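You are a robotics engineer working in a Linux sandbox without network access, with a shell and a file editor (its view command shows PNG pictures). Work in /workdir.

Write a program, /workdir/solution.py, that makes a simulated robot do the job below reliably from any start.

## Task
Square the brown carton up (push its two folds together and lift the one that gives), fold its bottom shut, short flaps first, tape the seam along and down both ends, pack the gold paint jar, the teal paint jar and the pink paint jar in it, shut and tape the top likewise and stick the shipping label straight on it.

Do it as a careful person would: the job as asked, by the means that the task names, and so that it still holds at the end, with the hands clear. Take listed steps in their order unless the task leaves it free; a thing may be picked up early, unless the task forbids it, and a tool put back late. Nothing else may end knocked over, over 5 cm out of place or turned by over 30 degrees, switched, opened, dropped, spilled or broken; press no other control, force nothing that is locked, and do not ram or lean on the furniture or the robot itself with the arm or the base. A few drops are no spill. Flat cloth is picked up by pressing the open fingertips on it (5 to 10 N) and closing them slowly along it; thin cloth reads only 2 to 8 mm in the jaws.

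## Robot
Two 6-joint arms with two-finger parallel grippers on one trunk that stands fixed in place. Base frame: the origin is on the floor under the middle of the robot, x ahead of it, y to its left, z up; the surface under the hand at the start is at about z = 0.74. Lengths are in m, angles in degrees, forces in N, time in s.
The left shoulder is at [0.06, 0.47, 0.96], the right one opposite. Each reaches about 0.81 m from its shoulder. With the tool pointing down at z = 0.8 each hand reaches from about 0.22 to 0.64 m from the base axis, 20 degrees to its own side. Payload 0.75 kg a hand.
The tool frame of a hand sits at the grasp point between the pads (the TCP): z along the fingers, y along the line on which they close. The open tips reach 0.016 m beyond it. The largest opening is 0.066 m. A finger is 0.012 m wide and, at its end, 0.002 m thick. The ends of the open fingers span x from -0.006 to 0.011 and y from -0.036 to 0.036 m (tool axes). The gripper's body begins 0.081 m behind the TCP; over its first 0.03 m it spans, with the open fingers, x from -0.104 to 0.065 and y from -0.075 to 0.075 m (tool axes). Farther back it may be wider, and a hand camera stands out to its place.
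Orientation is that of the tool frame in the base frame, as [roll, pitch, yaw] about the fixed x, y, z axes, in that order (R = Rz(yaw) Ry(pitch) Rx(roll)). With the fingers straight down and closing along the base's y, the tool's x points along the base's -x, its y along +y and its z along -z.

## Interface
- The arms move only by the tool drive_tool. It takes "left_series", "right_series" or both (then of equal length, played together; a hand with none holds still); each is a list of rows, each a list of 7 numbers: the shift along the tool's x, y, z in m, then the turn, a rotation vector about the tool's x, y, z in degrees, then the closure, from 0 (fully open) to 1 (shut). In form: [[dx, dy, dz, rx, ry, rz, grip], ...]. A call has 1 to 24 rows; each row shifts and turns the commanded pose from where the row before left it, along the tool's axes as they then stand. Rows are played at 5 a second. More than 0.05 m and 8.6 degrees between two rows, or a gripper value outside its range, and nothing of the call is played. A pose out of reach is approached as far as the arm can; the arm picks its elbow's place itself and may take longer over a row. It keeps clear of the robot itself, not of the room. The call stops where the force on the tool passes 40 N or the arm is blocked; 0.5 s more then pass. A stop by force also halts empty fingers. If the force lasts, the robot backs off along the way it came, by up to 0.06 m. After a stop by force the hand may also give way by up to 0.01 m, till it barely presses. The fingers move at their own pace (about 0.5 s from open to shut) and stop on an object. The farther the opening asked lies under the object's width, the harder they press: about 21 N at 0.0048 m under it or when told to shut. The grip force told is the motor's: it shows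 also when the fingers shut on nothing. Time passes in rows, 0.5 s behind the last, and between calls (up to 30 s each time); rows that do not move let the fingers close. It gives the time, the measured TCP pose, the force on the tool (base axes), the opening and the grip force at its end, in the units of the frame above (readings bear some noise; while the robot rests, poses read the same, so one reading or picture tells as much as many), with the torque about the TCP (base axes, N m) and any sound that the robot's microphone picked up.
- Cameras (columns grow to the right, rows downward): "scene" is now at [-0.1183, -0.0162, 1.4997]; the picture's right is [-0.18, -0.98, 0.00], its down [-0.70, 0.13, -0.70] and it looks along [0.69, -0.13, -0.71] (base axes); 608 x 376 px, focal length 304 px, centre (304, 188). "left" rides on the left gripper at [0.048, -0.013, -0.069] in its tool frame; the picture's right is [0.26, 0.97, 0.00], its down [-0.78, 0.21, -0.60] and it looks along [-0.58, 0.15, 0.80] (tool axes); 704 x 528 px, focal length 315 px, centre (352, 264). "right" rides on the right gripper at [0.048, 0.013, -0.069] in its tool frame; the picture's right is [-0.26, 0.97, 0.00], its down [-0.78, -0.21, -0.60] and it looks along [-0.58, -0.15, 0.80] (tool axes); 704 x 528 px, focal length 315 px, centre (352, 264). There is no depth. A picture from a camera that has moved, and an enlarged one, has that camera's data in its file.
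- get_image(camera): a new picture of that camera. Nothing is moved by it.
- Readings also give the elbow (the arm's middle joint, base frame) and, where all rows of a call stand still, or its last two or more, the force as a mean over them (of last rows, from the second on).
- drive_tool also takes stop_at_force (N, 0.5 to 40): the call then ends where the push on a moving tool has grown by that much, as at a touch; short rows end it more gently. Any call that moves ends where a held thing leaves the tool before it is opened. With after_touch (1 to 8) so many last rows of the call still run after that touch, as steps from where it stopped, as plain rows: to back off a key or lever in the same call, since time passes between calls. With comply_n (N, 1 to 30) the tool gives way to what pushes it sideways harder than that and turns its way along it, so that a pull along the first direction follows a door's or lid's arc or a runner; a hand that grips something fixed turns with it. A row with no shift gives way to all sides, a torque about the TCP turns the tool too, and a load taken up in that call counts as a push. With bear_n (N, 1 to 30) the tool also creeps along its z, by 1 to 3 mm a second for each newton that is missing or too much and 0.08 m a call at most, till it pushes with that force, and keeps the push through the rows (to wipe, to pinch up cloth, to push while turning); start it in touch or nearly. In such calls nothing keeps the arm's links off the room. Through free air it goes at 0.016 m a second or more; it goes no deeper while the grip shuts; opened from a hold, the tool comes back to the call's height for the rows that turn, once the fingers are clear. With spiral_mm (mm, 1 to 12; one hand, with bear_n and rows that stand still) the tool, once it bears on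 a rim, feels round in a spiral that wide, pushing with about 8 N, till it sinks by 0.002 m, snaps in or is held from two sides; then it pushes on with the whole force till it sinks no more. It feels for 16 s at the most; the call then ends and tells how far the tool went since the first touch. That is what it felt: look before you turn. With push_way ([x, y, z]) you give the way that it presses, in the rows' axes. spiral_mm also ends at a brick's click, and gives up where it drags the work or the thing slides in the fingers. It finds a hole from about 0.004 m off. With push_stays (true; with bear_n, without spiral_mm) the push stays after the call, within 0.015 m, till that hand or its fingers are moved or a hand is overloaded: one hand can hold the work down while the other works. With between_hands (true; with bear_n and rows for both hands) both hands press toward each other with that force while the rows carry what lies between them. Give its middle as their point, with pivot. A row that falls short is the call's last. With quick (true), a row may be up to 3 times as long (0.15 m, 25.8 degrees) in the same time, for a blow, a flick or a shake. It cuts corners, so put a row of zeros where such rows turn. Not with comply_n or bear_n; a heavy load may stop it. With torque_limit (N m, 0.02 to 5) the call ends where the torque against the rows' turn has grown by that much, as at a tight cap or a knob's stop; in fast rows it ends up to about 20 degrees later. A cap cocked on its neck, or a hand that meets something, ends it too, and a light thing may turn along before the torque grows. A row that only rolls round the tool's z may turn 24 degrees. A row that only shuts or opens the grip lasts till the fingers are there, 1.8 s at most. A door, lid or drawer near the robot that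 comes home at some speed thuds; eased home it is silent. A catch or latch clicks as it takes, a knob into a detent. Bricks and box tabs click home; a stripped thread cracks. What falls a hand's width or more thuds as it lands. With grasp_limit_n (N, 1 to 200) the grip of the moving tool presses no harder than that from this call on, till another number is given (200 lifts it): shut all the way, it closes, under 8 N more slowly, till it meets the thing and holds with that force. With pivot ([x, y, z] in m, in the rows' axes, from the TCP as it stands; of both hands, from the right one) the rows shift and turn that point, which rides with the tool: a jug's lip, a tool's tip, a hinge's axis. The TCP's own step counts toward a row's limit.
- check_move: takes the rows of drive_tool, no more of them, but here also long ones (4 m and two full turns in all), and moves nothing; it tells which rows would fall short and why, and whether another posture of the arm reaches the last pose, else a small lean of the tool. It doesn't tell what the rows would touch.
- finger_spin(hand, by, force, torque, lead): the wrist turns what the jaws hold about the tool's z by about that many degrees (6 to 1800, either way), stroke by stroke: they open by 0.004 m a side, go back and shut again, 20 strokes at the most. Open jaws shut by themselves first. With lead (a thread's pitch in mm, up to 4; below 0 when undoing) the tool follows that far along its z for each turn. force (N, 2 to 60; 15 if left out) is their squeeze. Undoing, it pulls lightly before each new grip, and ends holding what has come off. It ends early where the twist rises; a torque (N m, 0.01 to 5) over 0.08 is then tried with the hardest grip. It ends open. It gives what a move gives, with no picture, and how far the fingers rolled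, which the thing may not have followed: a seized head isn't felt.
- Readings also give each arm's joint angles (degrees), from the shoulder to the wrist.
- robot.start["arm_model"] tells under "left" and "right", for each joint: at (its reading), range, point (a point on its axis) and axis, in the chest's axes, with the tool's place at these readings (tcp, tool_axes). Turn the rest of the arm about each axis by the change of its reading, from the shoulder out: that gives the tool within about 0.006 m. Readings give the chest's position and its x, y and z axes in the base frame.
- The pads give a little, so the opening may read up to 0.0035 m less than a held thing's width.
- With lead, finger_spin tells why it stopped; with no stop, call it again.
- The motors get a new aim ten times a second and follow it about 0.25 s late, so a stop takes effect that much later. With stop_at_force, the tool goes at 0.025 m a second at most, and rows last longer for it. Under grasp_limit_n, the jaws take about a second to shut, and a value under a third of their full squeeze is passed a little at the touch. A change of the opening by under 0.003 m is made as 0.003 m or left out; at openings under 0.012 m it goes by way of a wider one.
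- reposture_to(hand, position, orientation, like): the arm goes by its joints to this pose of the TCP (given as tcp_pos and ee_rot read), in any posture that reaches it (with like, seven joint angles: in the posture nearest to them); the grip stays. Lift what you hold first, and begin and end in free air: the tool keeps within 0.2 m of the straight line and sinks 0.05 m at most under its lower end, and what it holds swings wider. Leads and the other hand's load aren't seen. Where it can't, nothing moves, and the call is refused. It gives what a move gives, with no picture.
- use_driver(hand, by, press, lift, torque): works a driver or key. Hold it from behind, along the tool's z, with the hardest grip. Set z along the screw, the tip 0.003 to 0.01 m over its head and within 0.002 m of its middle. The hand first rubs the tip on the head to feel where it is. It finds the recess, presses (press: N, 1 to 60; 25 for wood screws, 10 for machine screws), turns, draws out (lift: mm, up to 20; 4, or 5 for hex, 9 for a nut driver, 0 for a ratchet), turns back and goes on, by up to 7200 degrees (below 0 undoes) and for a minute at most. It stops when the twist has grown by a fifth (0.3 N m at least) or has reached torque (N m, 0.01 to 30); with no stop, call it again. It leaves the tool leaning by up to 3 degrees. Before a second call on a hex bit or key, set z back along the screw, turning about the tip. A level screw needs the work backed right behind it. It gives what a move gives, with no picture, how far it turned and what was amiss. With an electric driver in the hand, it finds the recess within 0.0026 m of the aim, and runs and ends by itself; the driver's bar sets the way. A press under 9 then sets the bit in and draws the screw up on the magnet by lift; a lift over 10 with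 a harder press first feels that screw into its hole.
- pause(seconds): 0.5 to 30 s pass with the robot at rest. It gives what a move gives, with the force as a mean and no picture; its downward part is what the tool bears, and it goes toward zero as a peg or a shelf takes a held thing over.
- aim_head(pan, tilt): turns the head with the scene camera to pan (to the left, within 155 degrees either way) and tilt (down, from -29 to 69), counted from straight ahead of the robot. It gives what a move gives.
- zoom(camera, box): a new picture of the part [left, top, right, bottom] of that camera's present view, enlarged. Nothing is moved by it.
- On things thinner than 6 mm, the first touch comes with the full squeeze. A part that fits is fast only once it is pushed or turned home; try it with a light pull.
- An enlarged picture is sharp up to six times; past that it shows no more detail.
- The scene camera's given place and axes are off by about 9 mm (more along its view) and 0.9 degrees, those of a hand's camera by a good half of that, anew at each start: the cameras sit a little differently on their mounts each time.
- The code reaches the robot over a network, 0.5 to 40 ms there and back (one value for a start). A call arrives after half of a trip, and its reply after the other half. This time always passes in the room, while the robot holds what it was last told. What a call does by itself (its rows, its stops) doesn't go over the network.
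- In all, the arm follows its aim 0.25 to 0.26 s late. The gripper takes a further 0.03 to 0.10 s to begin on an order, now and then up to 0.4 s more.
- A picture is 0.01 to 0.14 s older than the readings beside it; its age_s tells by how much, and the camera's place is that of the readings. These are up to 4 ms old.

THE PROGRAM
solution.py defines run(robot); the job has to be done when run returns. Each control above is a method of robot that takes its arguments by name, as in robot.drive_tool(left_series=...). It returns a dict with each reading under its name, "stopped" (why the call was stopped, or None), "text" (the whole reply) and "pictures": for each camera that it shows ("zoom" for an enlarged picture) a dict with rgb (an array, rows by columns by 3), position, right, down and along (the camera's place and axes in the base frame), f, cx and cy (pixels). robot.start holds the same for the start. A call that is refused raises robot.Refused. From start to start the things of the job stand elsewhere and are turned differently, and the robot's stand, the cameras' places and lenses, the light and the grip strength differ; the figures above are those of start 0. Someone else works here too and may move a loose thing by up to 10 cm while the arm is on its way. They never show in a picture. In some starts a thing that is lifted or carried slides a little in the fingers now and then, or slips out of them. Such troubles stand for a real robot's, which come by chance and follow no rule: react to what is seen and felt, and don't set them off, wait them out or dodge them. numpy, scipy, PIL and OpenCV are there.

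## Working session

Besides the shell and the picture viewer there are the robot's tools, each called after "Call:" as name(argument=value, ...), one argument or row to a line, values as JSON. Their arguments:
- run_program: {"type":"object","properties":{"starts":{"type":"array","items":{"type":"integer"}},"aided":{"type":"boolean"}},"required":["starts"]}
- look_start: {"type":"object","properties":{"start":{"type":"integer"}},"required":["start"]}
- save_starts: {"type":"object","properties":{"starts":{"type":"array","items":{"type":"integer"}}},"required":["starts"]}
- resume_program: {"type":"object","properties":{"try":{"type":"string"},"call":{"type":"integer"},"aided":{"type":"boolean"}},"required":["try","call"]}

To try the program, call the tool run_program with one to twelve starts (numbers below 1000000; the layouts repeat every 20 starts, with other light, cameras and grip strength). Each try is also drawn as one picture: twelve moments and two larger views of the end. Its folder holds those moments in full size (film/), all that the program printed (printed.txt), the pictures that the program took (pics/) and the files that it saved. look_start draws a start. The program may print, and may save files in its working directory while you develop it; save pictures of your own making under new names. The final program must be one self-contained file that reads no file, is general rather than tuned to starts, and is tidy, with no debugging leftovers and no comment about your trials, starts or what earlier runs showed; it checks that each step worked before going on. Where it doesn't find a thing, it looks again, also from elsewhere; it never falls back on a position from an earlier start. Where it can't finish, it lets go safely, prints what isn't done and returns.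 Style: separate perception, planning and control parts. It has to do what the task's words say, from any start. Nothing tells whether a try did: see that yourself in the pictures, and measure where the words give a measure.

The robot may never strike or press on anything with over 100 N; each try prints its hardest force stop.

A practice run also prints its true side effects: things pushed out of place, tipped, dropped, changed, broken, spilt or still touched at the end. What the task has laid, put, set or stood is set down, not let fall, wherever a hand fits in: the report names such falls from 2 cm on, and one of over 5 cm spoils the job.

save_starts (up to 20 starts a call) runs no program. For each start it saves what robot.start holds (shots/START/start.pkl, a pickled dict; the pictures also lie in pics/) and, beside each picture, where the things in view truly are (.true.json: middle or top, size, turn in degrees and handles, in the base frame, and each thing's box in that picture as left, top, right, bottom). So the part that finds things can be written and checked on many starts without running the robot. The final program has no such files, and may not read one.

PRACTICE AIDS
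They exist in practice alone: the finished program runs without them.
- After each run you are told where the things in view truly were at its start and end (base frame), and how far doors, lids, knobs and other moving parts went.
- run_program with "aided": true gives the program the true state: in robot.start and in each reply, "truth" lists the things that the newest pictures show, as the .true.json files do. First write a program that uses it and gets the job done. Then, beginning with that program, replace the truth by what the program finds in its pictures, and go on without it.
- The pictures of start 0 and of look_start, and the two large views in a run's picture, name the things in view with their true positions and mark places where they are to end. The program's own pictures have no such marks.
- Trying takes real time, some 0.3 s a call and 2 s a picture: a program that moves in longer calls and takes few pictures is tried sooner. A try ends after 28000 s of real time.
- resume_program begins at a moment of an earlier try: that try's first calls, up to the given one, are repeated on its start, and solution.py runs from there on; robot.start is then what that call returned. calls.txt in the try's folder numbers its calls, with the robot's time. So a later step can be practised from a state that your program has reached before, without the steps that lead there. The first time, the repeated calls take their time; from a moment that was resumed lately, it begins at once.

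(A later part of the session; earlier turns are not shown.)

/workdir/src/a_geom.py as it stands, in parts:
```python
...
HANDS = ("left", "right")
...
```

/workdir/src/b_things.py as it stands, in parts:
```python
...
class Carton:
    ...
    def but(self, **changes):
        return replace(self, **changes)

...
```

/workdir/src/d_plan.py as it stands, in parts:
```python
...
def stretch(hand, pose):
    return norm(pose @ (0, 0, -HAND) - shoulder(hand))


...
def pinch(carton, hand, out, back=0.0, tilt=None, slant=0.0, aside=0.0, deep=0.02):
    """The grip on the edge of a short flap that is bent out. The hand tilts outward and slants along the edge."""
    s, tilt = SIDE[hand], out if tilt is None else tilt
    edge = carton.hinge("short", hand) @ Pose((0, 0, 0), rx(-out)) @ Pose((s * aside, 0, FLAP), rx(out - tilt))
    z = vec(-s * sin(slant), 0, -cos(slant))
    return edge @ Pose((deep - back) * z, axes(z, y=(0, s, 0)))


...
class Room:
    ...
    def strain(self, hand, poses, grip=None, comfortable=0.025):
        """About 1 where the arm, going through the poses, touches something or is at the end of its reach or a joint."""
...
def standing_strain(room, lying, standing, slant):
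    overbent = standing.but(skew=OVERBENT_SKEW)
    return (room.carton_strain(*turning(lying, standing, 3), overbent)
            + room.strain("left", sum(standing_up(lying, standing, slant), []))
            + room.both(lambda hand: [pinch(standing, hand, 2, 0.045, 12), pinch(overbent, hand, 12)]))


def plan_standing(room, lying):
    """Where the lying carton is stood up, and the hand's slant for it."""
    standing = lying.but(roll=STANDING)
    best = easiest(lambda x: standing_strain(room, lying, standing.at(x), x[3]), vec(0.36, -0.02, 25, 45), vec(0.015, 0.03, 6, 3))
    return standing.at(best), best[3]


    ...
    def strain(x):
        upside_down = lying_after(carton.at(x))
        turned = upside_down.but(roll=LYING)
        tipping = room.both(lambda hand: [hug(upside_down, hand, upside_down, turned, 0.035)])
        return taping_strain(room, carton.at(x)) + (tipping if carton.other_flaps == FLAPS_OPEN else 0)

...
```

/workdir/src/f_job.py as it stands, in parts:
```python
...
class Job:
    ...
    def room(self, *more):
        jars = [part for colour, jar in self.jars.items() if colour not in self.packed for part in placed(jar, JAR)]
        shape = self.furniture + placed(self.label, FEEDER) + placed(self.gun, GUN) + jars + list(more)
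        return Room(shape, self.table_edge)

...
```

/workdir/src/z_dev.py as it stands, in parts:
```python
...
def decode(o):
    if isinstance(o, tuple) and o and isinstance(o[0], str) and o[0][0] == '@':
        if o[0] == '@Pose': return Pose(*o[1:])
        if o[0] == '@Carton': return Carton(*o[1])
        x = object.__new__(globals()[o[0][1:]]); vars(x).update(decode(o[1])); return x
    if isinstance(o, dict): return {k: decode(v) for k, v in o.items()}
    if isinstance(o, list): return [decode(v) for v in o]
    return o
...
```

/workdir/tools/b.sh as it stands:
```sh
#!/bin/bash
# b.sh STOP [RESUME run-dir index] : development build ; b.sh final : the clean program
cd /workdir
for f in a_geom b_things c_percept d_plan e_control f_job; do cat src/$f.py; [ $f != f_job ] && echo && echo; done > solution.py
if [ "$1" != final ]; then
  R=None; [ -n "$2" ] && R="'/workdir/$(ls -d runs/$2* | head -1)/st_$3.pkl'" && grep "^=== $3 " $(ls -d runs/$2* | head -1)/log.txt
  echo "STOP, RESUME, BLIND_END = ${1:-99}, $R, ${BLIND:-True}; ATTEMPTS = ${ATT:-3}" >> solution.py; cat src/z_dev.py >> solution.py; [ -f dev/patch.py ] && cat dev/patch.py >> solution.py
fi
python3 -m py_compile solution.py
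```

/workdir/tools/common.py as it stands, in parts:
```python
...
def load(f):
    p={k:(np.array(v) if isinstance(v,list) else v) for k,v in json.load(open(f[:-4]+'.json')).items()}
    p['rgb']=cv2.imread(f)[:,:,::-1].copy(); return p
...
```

```bash
cd /workdir; grep -vE "zoom|get_image" runs/087_start10/log.txt | cut -c1-220
```

```text
=== 0 look over the table (after call 0, t=0.0, real 0)
#1 survey:1373 |l p[279 692 1212] e[-3 0 2] F[2 1 -5] w66.0 |r p[250 -665 1194] e[-2 -4 -1] F[6 -5 8] w66.0  
>> saw label [600 275] 4 ERR [-1 -3 0] 0.5
>> saw gun [633 -446] 4
=== 1 move the gold jar aside (after call 19, t=6.7, real 28)
>> saw gold [400 210] ERR [-2 -3] tilt 0
#22 take_jar:1390 |l p[397 209 903] e[-2 -2 2] F[1 0 4] w66.0 || C[404 -54 746] hrt[1 -90 0] sk88  
#23 take_jar:1391 |l p[398 208 841] e[-1 -2 0] F[1 -1 4] w66.0  
#25 take_jar:1395 |l p[398 210 801] e[-2 0 0] F[1 -1 8] w45.0  
#26 clear_jar:1412 |l p[356 620 821] e[0 0 0] F[1 1 3] w45.0 ||  
#27 clear_jar:1415 |l p[357 621 850] e[1 1 0] F[1 0 -8] w66.0  
#28 clear_jar:1416 |l p[290 697 1215] e[2 -1 0] F[1 0 -4] w66.0  
=== 2 move the teal jar aside (after call 29, t=45.6, real 53)
>> saw teal [439 285] ERR [-2 -3] tilt 0
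#32 take_jar:1390 |l p[440 284 900] e[0 -2 -1] F[0 0 4] w66.0 || C[404 -54 747] hrt[1 -90 0] sk88  
#33 take_jar:1391 |l p[439 283 841] e[0 -2 0] F[1 -1 5] w66.0 || C[404 -54 746] hrt[1 -90 0] sk88  
#35 take_jar:1395 |l p[438 284 800] e[-1 -1 -1] F[-1 1 10] w45.0  
#36 clear_jar:1412 |l p[355 720 821] e[-1 0 0] F[1 0 4] w45.0 ||  
#37 clear_jar:1415 |l p[357 722 850] e[1 2 -1] F[0 1 -7] w66.0  
#38 clear_jar:1416 |l p[282 691 1210] e[-1 -2 0] F[2 0 -5] w66.0  
=== 3 move the pink jar aside (after call 39, t=67.3, real 77)
>> saw pink [542 164] ERR [-2 -2] tilt 0
#42 take_jar:1390 |l p[539 165 901] e[-3 1 0] F[2 -1 4] w66.0 || C[404 -54 746] hrt[1 -90 0] sk88  
#43 take_jar:1391 |l p[540 163 840] e[-2 -1 -1] F[2 -1 4] w66.0  
#45 take_jar:1395 |l p[542 163 801] e[0 -1 0] F[9 -6 12] w45.0  
#46 clear_jar:1412 |l p[456 639 827] e[-1 -1 0] F[2 0 3] w45.0 ||  
#47 clear_jar:1412 |l p[456 640 821] e[0 0 0] F[1 0 3] w45.0  
#48 clear_jar:1415 |l p[457 641 851] e[1 1 0] F[0 0 -7] w66.0  
#49 clear_jar:1416 |l p[290 700 1216] e[0 -1 -1] F[6 6 6] w66.0  
=== 4 slide the flat carton within reach (after call 50, t=91.0, real 105)
>> saw carton [401 -56] h1.5 roll-90 sk88.0
=== 5 open the carton (after call 52, t=91.0, real 108)
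>> saw carton [401 -55] h1.5 roll-90 sk88.0
#55 clamp_folds:1450 |l p[441 218 1074] e[-1 1 0] F[0 -1 4] w0.0 |r p[432 -315 1072] e[-1 -1 2] F[2 0 6] w0.0 || C[404 -54 746] hrt[1 -90 0] sk88  
#56 clamp_folds:1450 |l p[396 155 823] e[-1 -2 0] F[1 0 3] w0.0 |r p[408 -266 823] e[0 1 -1] F[3 1 4] w0.0  
#59 clamp_folds:1452 |l p[396 156 774] e[-1 -1 -1] F[-6 4 5] w0.0 |r p[407 -267 774] e[-1 0 -2] F[-4 -3 4] w0.0  
#60 clamp_folds:1454 |l p[399 155 766] e[1 -2 1] F[-6 4 5] w0.0 |r p[408 -266 765] e[0 0 0] F[-5 -2 4] w0.0  
#61 clamp_folds:1455 |l p[399 156 762] e[1 -2 1] F[-6 4 6] w0.0 |r p[408 -266 761] e[0 0 0] F[-8 -3 5] w0.0  
#62 clamp_folds:1455 |l p[399 155 761] e[2 -2 4] F[-10 10 14] w0.0 |r p[410 -266 758] e[1 1 0] F[-11 -4 8] w0.0  
#63 clamp_folds:1455 |r p[410 -266 757] e[2 1 4] F[-14 -8 18] w0.0  
#64 clamp_folds:1457 |l p[399 155 761] e[2 -2 0] F[5 -4 -7] w0.0 |r p[411 -266 763] e[2 0 -1] F[8 3 -7] w0.0  
#65 clamp_folds:1458 |l p[399 152 762] e[2 -1 1] F[-4 2 2] w0.0 |r p[411 -263 764] e[3 0 0] F[-3 -1 -2] w0.0  
#66 clamp_folds:1458 |l p[400 149 762] e[3 0 0] F[-7 4 5] w0.0 |r p[411 -259 764] e[3 0 1] F[-4 -2 2] w0.0  
#67 clamp_folds:1458 |l p[400 145 762] e[2 0 1] F[-6 4 4] w0.0 |r p[410 -255 764] e[2 -1 0] F[-8 -3 2] w0.0  
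#68 clamp_folds:1458 |l p[400 141 762] e[2 0 1] F[-7 6 4] w0.0 |r p[409 -251 764] e[1 0 0] F[-8 -4 4] w0.0 || C[404 -56 746] hrt[2 -90 0] sk88  
#69 clamp_folds:1458 |l p[402 140 761] e[4 3 0] F[-3 9 5] w0.0 |r p[411 -250 763] e[3 -3 -1] F[-8 -9 6] w0.0  
#70 clamp_folds:1458 |l p[404 140 761] e[6 7 0] F[-8 14 8] w0.0 |r p[412 -250 762] e[4 -8 -2] F[-9 -12 6] w0.0 || C[406 -57 747] hrt[2 -90 0] sk88  
#71 open_carton:1504 |l p[404 141 761] e[6 3 1] F[7 -1 1] w0.0 || C[405 -56 747] hrt[2 -90 0] sk88  
#72 prise:1483 |r p[412 -249 762] e[4 -4 -2] F[-8 -8 5] w0.0 || C[405 -55 746] hrt[1 -90 0] sk88  
#73 prise:1483 |r p[410 -249 764] e[2 -4 -2] F[-8 -7 6] w0.0 || C[404 -55 747] hrt[1 -90 0] sk88  
#74 prise:1489 |r p[412 -248 777] e[4 -7 -3] F[-3 -6 -7] w0.0 || C[405 -55 753] hrt[2 -90 2] sk88  
#75 prise:1489 |r p[414 -245 778] e[6 -10 -3] F[-5 -14 1] w0.0 || C[407 -52 753] hrt[2 -91 1] sk85  
#76 prise:1489 |r p[414 -244 778] e[7 -13 -3] F[-9 -16 4] w0.0 || C[408 -51 753] hrt[2 -90 0] sk83  
#77 prise:1489 |r p[415 -243 777] e[7 -15 -4] F[-8 -19 4] w0.0 || C[409 -50 753] hrt[2 -90 0] sk83  
#78 prise:1489 |r p[416 -242 777] e[8 -16 -4] F[-8 -20 5] w0.0 || C[409 -49 753] hrt[2 -90 0] sk83  
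#79 prise:1495 |r p[412 -230 822] e[5 -10 -3] F[-1 -10 -5] w0.0 || C[408 -43 775] hrt[1 -90 0] sk65  
#80 open_carton:1515 |r p[407 -128 909] e[2 -4 -1] F[-10 -8 0] w0.0 || C[403 6 820] hrt[2 -90 0] sk10  
#81 open_carton:1516 |l p[399 138 812] e[1 3 -4] F[7 -2 -10] w0.0 || C[398 3 845] hrt[4 -89 -13] sk-4  
#82 open_carton:1517 |l p[400 142 765] e[3 0 1] F[-6 6 6] w0.0 |r p[406 -121 910] e[1 0 0] F[9 8 -2] w0.0 || C[405 8 818] hrt[1 -90 0] sk6  
#83 open_carton:1517 |l p[401 141 762] e[3 -1 1] F[-4 4 4] w0.0 |r p[406 -125 910] e[1 0 1] F[10 7 -2] w0.0 || C[405 6 818] hrt[1 -90 0] sk8  
#84 open_carton:1519 |r p[409 -227 881] e[1 0 0] F[10 5 -4] w0.0 || C[406 -31 802] hrt[1 -90 0] sk39  
#85 open_carton:1520 |l p[399 165 780] e[1 1 -1] F[8 -5 -8] w0.0  
#86 open_carton:1521 |l p[389 658 1290] e[-2 0 -1] F[2 0 -4] w0.0 |r p[382 -643 1271] e[3 1 1] F[0 0 -6] w0.0 ||  
>> saw carton [401 -32] h0.8 roll-90 sk36.8
=== 6 stand the carton up (after call 90, t=154.2, real 191)
>> saw carton [401 -32] h0.8 roll-90 sk37.1
#93 stand_up:1529 |l p[457 508 1169] e[0 2 1] F[-9 4 -7] w65.5  
#94 stand_up:1529 |l p[259 45 863] e[-2 0 -1] F[0 -1 3] w65.5 || C[406 -31 802] hrt[1 -90 0] sk39  
#95 stand_up:1530 |l p[278 59 843] e[0 0 -1] F[1 -3 4] w65.5  
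#98 stand_up:1533 |l p[298 73 824] e[2 1 1] F[-1 4 10] w16.3 || C[411 -29 804] hrt[4 -90 0] sk37 lbf=3 
#99 stand_up:1534 |l p[334 60 1002] e[4 1 14] F[6 -3 17] w3.7 || C[407 -22 873] hrt[42 -19 1] sk29 ftf=18 lbf=-6 ltf=-8 
#100 stand_up:1534 |l p[345 66 990] e[6 2 23] r[-3 -1 1] F[16 -6 28] w3.2 || C[411 -16 862] hrt[55 -5 2] sk40 ftf=28 lbf=-6 ltf=-17 
#101 stand_up:1535 |l p[341 65 1024] e[2 2 2] F[2 -2 -4] w66.0 || C[417 -21 864] hrt[55 -1 0] sk46 ftf=10 ltf=-5 
#102 stand_up:1536 |l p[299 508 1251] e[2 1 0] F[6 5 6] w66.0 ||  
>> saw carton [422 -23] h52.4 roll0 sk48.0
=== 7 square the carton (after call 105, t=186.7, real 232)
>> saw carton [424 -23] h52.0 roll0 sk47.6
#108 set_square:1553 |l p[453 220 1100] e[3 1 3] F[-10 5 -5] w66.0 |r p[506 -305 1101] e[-1 -2 0] F[-15 -4 -9] w65.5 || C[417 -21 864] hrt[55 -1 0] sk46 ltf=-5 
#109 set_square:1553 |l p[336 58 1025] e[0 1 3] F[6 -8 4] w66.0 |r p[496 -112 1011] e[0 0 -2] F[-18 -13 -7] w65.5  
#110 set_square:1554 |l p[336 54 1006] e[0 0 0] F[2 0 4] w66.0 |r p[502 -106 998] e[-9 -7 -9] F[8 6 6] w65.5  
#111 set_square:1555 |r p[497 -107 1008] e[-13 -8 1] F[9 6 0] w65.5 || C[417 -21 864] hrt[55 -1 0] sk46 ftf=10 ltf=-5 
#112 set_square:1555 |r p[499 -107 998] e[-12 -8 -9] F[-15 -10 -6] w65.5  
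#115 set_square:1557 |l p[334 47 960] e[-2 1 -2] F[-4 5 2] w3.0 |r p[511 -96 956] e[1 -5 -6] F[-17 -15 0] w2.7 || C[420 -27 864] hrt[59 0 0] sk56 lbf=-6 ltf=-5 rbf=-6 
#116 set_square:1558 |l p[318 47 962] e[-7 0 -3] F[-11 16 -3] w3.5 |r p[492 -129 955] e[-30 -37 -10] F[-11 -14 2] w3.2 || C[404 -47 866] hrt[48 0 -1] sk-24 ftf=12 lbf=-8 ltf=-4 rbf=-3 
#117 set_square:1558 |l p[326 53 962] e[-2 1 -3] F[6 -12 1] w3.0 |r p[499 -120 964] e[-20 -22 -1] F[-9 -8 -7] w2.7 || C[414 -37 870] hrt[50 -3 1] sk1 ftf=9 lbf=-7 ltf=-4 rbf=-6 
#118 set_square:1558 |l p[282 -25 961] e[-2 -1 -1] F[-8 17 -4] w2.5 |r p[466 -168 958] e[2 -2 -4] F[16 10 3] w2.5 || C[374 -101 866] hrt[58 -2 1] sk8 lbf=-4 ltf=-4 
#119 set_square:1559 |l p[276 -18 1020] e[0 0 -2] F[4 -10 0] w66.0 |r p[471 -172 1017] e[0 0 -4] F[-18 -11 -8] w65.5 || C[378 -99 864] hrt[59 0 0] sk8 ltf=-4 
#120 set_square:1560 |l p[339 668 1202] e[0 -1 0] F[8 4 7] w66.0 |r p[317 -609 1190] e[0 1 0] F[8 -5 7] w65.5 ||  
#121 set_square:1560 |l p[266 705 1210] e[0 0 0] F[6 6 8] w66.0 |r p[271 -626 1197] e[-1 1 0] F[6 -4 8] w65.5  
>> saw carton [376 -99] h60.2 roll0 sk10.1
>> SAYS Trying to square the carton: the carton is not square.
#126 let_go:1740 |l p[267 706 1208] e[1 0 -3] F[2 -1 0] w66.0 |r p[271 -626 1196] e[-1 1 0] F[-2 2 -3] w65.5  
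#127 let_go:1741 |l p[256 690 1248] e[-1 0 2] F[-6 -3 -10] w66.0 |r p[262 -628 1235] e[0 0 0] F[-3 6 -11] w65.5  
#128 let_go:1742 |l p[246 689 1202] e[-1 0 1] F[6 5 7] w66.0 |r p[252 -605 1196] e[-1 0 2] F[5 -5 6] w65.5  
=== GAVE UP
```

```bash
cd /workdir; ls runs/087_start10/film runs/087_start10/pics | tr '\n' ' '; cat tools/mont.py; python3 tools/mont.py v/a.png 3 520 runs/087_start10/pics/{093,098,106,115,126}*.png runs/087_start10/film/*09*.png
```

```text
runs/087_start10/film: 00_0s.png 01_11s.png 02_18s.png 03_39s.png 04_61s.png 05_83s.png 06_105s.png 07_126s.png 08_153s.png 09_182s.png 10_220s.png 11_236s.png  runs/087_start10/pics: 000_left.json 000_left.png 000_right.json 000_right.png 000_scene.json 000_scene.png 006_scene.json 006_scene.png 008_scene.json 008_scene.png 010_scene.json 010_scene.png 012_scene.json 012_scene.png 014_scene.json 014_scene.png 016_scene.json 016_scene.png 018_zoom.json 018_zoom.png 020_zoom.json 020_zoom.png 022_zoom.json 022_zoom.png 026_left.json 026_left.png 035_zoom.json 035_zoom.png 039_left.json 039_left.png 048_zoom.json 048_zoom.png 052_left.json 052_left.png 062_zoom.json 062_zoom.png 064_zoom.json 064_zoom.png 069_zoom.json 069_zoom.png 108_zoom.json 108_zoom.png 110_zoom.json 110_zoom.png 116_zoom.json 116_zoom.png 126_zoom.json 126_zoom.png 128_zoom.json 128_zoom.png 136_zoom.json 136_zoom.png 149_zoom.json 149_zoom.png 157_scene.json 157_scene.png import sys, cv2, numpy as np
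def mont(files, out, cols=3, w=608, labels=None):
    ims=[]
    for i,f in enumerate(files):
        im=cv2.imread(f) if isinstance(f,str) else f
        if im is None: continue
        s=w/im.shape[1]
        im=cv2.resize(im,None,fx=s,fy=s,interpolation=cv2.INTER_AREA if s<1 else cv2.INTER_CUBIC)
        lab=labels[i] if labels else ('/'.join(f.split('/')[-3:]) if isinstance(f,str) else str(i))
        cv2.putText(im,lab,(4,14),cv2.FONT_HERSHEY_SIMPLEX,0.45,(0,255,255),1)
        ims.append(im)
    h=max(i.shape[0] for i in ims)
    ims=[np.pad(i,((0,h-i.shape[0]),(0,w-i.shape[1]),(0,0))) for i in ims]
    while len(ims)%cols: ims.append(np.zeros_like(ims[0]))
    cv2.imwrite(out,np.vstack([np.hstack(ims[i:i+cols]) for i in range(0,len(ims),cols)]))
if __name__=='__main__':
    mont(sys.argv[4:],sys.argv[1],int(sys.argv[2]),int(sys.argv[3]))[ WARN:0@0.008] global loadsave.cpp:275 findDecoder imread_('runs/087_start10/pics/093*.png'): can't open/read file: check file path/integrity
[ WARN:0@0.008] global loadsave.cpp:275 findDecoder imread_('runs/087_start10/pics/098*.png'): can't open/read file: check file path/integrity
[ WARN:0@0.008] global loadsave.cpp:275 findDecoder imread_('runs/087_start10/pics/106*.png'): can't open/read file: check file path/integrity
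[ WARN:0@0.008] global loadsave.cpp:275 findDecoder imread_('runs/087_start10/pics/115*.png'): can't open/read file: check file path/integrity
```

```bash
cd /workdir; sed -n '1,12p;86,93p' runs/087_start10/calls.txt | cut -c1-120; grep -E "zoom|get_image" runs/087_start10/log.txt | tr '\n' ';' | cut -c1-900; python3 tools/mont.py v/a.png 3 520 runs/087_start10/pics/{052,110,116,128,136,149}*.png
```

```text
1 5.2 s drive_tool
2 5.9 s reposture_to
3 6.7 s reposture_to
4 9.2 s aim_head
5 9.2 s get_image
6 10.9 s aim_head
7 10.9 s get_image
8 13.6 s aim_head
9 13.6 s get_image
10 15.3 s aim_head
11 15.3 s get_image
12 17.9 s aim_head
86 152.8 s drive_tool
87 153.5 s reposture_to
88 154.2 s reposture_to
89 155.3 s aim_head
90 155.3 s zoom
91 156.4 s aim_head
92 156.5 s zoom
93 163.0 s drive_tool
#5 survey:1374 get_image scene;#7 survey:1374 get_image scene;#9 survey:1374 get_image scene;#11 survey:1374 get_image scene;#13 survey:1374 get_image scene;#15 survey:1375 get_image scene;#17 see_label:1368 zoom scene;#19 see_gun:1364 zoom scene;#21 see_jar:1360 zoom scene;#24 take_jar:1393 get_image left;#31 see_jar:1360 zoom scene;#34 take_jar:1393 get_image left;#41 see_jar:1360 zoom scene;#44 take_jar:1393 get_image left;#52 see_carton:1348 zoom scene;#54 see_carton:1348 zoom scene;#58 carton_stayed:1354 zoom scene;#90 see_carton:1348 zoom scene;#92 see_carton:1348 zoom scene;#97 carton_stayed:1354 zoom scene;#105 see_carton:1348 zoom scene;#107 see_carton:1348 zoom scene;#114 carton_stayed:1354 zoom scene;#125 see_carton:1348 zoom scene;
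```

View /workdir/v/a.png

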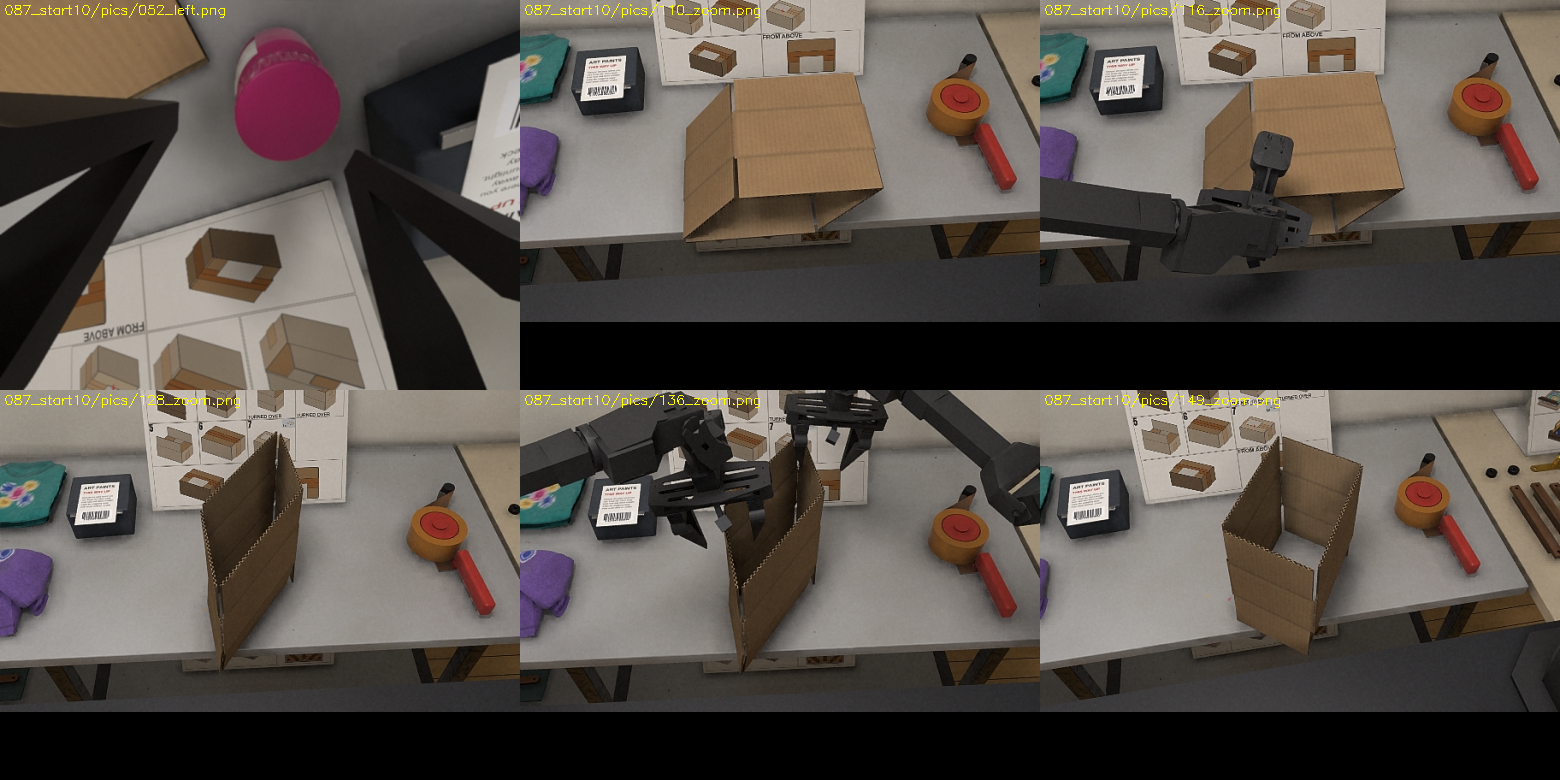

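```bash
cd /workdir; grep -A1 -E "RES (both|back)" runs/034_start10/log.txt | grep -E "TRUTH" | cut -c1-200 | tail -22; cat > tools/st.py <<'E'
"""load a saved job state offline: job, T = state('087', 6)"""
import glob,pickle,sys,time,os
os.makedirs('/tmp/st',exist_ok=True); _cwd=os.getcwd(); os.chdir('/tmp/st')
for f in ('a_geom','b_things','c_percept','d_plan','e_control','f_job','z_dev'): exec(compile(open(f'/workdir/src/{f}.py').read(),f,'exec'))
os.chdir(_cwd)
def rundir(run): return sorted(glob.glob(f'/workdir/runs/{run}*'))[0]
def state(run,index):
    d=pickle.load(open(f'{rundir(run)}/st_{index}.pkl','rb')); job=object.__new__(Job); vars(job).update(decode(d['job'])); return job,d['T']
def pics(run,kind='zoom'):
    import json
    out=[]
    for f in sorted(glob.glob(f'{rundir(run)}/pics/*_{kind}.png')):
        j=json.load(open(f[:-4]+'.json')); j['rgb']=cv2.imread(f)[...,::-1].copy(); j['file']=f; out.append(j)
    return out
r2=lambda x:round(float(x),2)
E
cat runs/087_start10/pics/110_zoom.json | cut -c1-600; cd tools; python3 - <<'E'
from st import *
job,T=state('087',6); room=job.room(); ly=job.carton; st,sl=plan_standing(room,ly); print(ly,st,sl,standing_strain(room,ly,st,sl),job.table_edge)
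for c in (st,st.but(skew=-50.)):
  for h in HANDS: print(h,stretch(h,pinch(c,h,2,.045,12)),room.strain(h,[pinch(c,h,2,.045,12)]))
E
```

```text
   TRUTH RES both 92 L=[0.1182 0.0557] R=[-0.1069  0.1528] dist=0.2452 push=10 C[0.396, 0.031, 0.769] yaw-85.0 tilt14 bw=78 lw=102 rw=102
   TRUTH RES both 104 L=[0.1293 0.0544] R=[-0.0756  0.1517] dist=0.2269 push=9 C[0.397, 0.04, 0.767] yaw-84.0 tilt13 bw=70 lw=110 rw=110
   TRUTH RES both 115 L=[0.1428 0.0514] R=[-0.0525  0.145 ] dist=0.2166 push=13 C[0.399, 0.035, 0.757] yaw-85.0 tilt8 bw=64 lw=116 rw=116
   TRUTH RES back from 115 L=[0.0975 0.0594] R=[-0.1471  0.1501] dist=0.2609 push=-7 C[0.399, 0.017, 0.742] yaw-86.0 tilt0 bw=123 lw=57 rw=57
   TRUTH  K=[ 0.4011 -0.0238  0.8062] u=[-0.06  1.   -0.  ] w=[ 1.    0.06 -0.  ] res=0.0006 | C[0.399, 0.017, 0.742] yaw-86.0 tilt0 bw=123 lw=57 rw=57
   TRUTH RES both 92 L=[0.116  0.0578] R=[-0.1066  0.1527] dist=0.2420 push=8 C[0.399, 0.017, 0.742] yaw-86.0 tilt0 bw=123 lw=57 rw=57
   TRUTH RES both 104 L=[0.1278 0.0577] R=[-0.0756  0.1494] dist=0.2231 push=8 C[0.399, 0.017, 0.742] yaw-86.0 tilt0 bw=123 lw=57 rw=57
   TRUTH RES both 115 L=[0.14   0.0544] R=[-0.0493  0.141 ] dist=0.2082 push=9 C[0.399, 0.017, 0.742] yaw-86.0 tilt0 bw=123 lw=57 rw=57
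   TRUTH RES held L=[0.1412 0.0519] R=[-0.0468  0.1399] dist=0.2076 push=1 C[0.399, 0.017, 0.742] yaw-86.0 tilt0 bw=123 lw=57 rw=57
   TRUTH RES back from 115 L=[0.0976 0.0596] R=[-0.1474  0.1508] dist=0.2614 push=-7 C[0.399, 0.017, 0.742] yaw-86.0 tilt0 bw=123 lw=57 rw=57
   TRUTH  K=[ 0.4011 -0.0238  0.8062] u=[-0.06  1.   -0.  ] w=[ 1.    0.06 -0.  ] res=0.0006 | C[0.399, 0.017, 0.742] yaw-86.0 tilt0 bw=123 lw=57 rw=57
   TRUTH RES both 92 L=[0.1164 0.0576] R=[-0.1065  0.1537] dist=0.2427 push=7 C[0.399, 0.017, 0.742] yaw-86.0 tilt0 bw=123 lw=57 rw=57
   TRUTH RES both 104 L=[0.1291 0.057 ] R=[-0.0756  0.1493] dist=0.2246 push=8 C[0.399, 0.017, 0.742] yaw-86.0 tilt0 bw=123 lw=57 rw=57
   TRUTH RES both 128 L=[0.1506 0.0474] R=[-0.0217  0.1233] dist=0.1882 push=10 C[0.398, 0.044, 0.742] yaw-86.0 tilt0 bw=129 lw=51 rw=51
   TRUTH RES back from 128 L=[0.0952 0.0591] R=[-0.1549  0.1477] dist=0.2653 push=-6 C[0.398, 0.043, 0.742] yaw-86.0 tilt0 bw=131 lw=49 rw=49
   TRUTH  K=[ 0.4007 -0.0055  0.8005] u=[-0.06  1.    0.  ] w=[ 1.    0.06 -0.  ] res=0.0008 | C[0.398, 0.043, 0.742] yaw-86.0 tilt0 bw=131 lw=49 rw=49
   TRUTH RES both 92 L=[0.1168 0.0589] R=[-0.1067  0.1534] dist=0.2427 push=6 C[0.398, 0.043, 0.742] yaw-86.0 tilt0 bw=131 lw=49 rw=49
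   TRUTH RES both 104 L=[0.1279 0.0573] R=[-0.0765  0.15  ] dist=0.2245 push=7 C[0.398, 0.043, 0.742] yaw-86.0 tilt0 bw=131 lw=49 rw=49
   TRUTH RES both 136 L=[0.1568 0.0419] R=[-0.0072  0.1093] dist=0.1773 push=10 C[0.397, 0.064, 0.742] yaw-87.0 tilt0 bw=136 lw=44 rw=44
   TRUTH RES back from 136 L=[0.0947 0.0598] R=[-0.1555  0.148 ] dist=0.2654 push=-7 C[0.397, 0.06, 0.742] yaw-87.0 tilt0 bw=140 lw=40 rw=40
   TRUTH  K=[0.4007 0.0026 0.7915] u=[-0.06  1.    0.  ] w=[1.   0.06 0.  ] res=0.0008 | C[0.397, 0.06, 0.742] yaw-87.0 tilt0 bw=140 lw=40 rw=40
{"position": [-0.1247, -0.0043, 1.4886], "right": [-0.0521, -0.9986, 0.0], "down": [-0.793, 0.0413, -0.6079], "along": [0.607, -0.0316, -0.794], "f": 598.7, "cx": 304.0, "cy": 188.0, "age_s": 0.124}
Carton(x=np.float64(0.4011071989385848), y=np.float64(-0.03190530300580288), heading=np.float64(0.75), roll=-90, skew=np.float64(36.75), flaps=(0, 0), other_flaps=(0, 0)) Carton(x=np.float64(0.3825), y=np.float64(-0.0425), heading=np.float64(32.5), roll=0, skew=np.float64(36.75), flaps=(0, 0), other_flaps=(0, 0)) 54.0 0.07632046645239535 0.2960000000000001
left 0.515584333865027 0.0
right 0.5307714214205039 0.0
left 0.5237556694134002 0.0
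right 0.5940571844853882 0.46551606810971224
```

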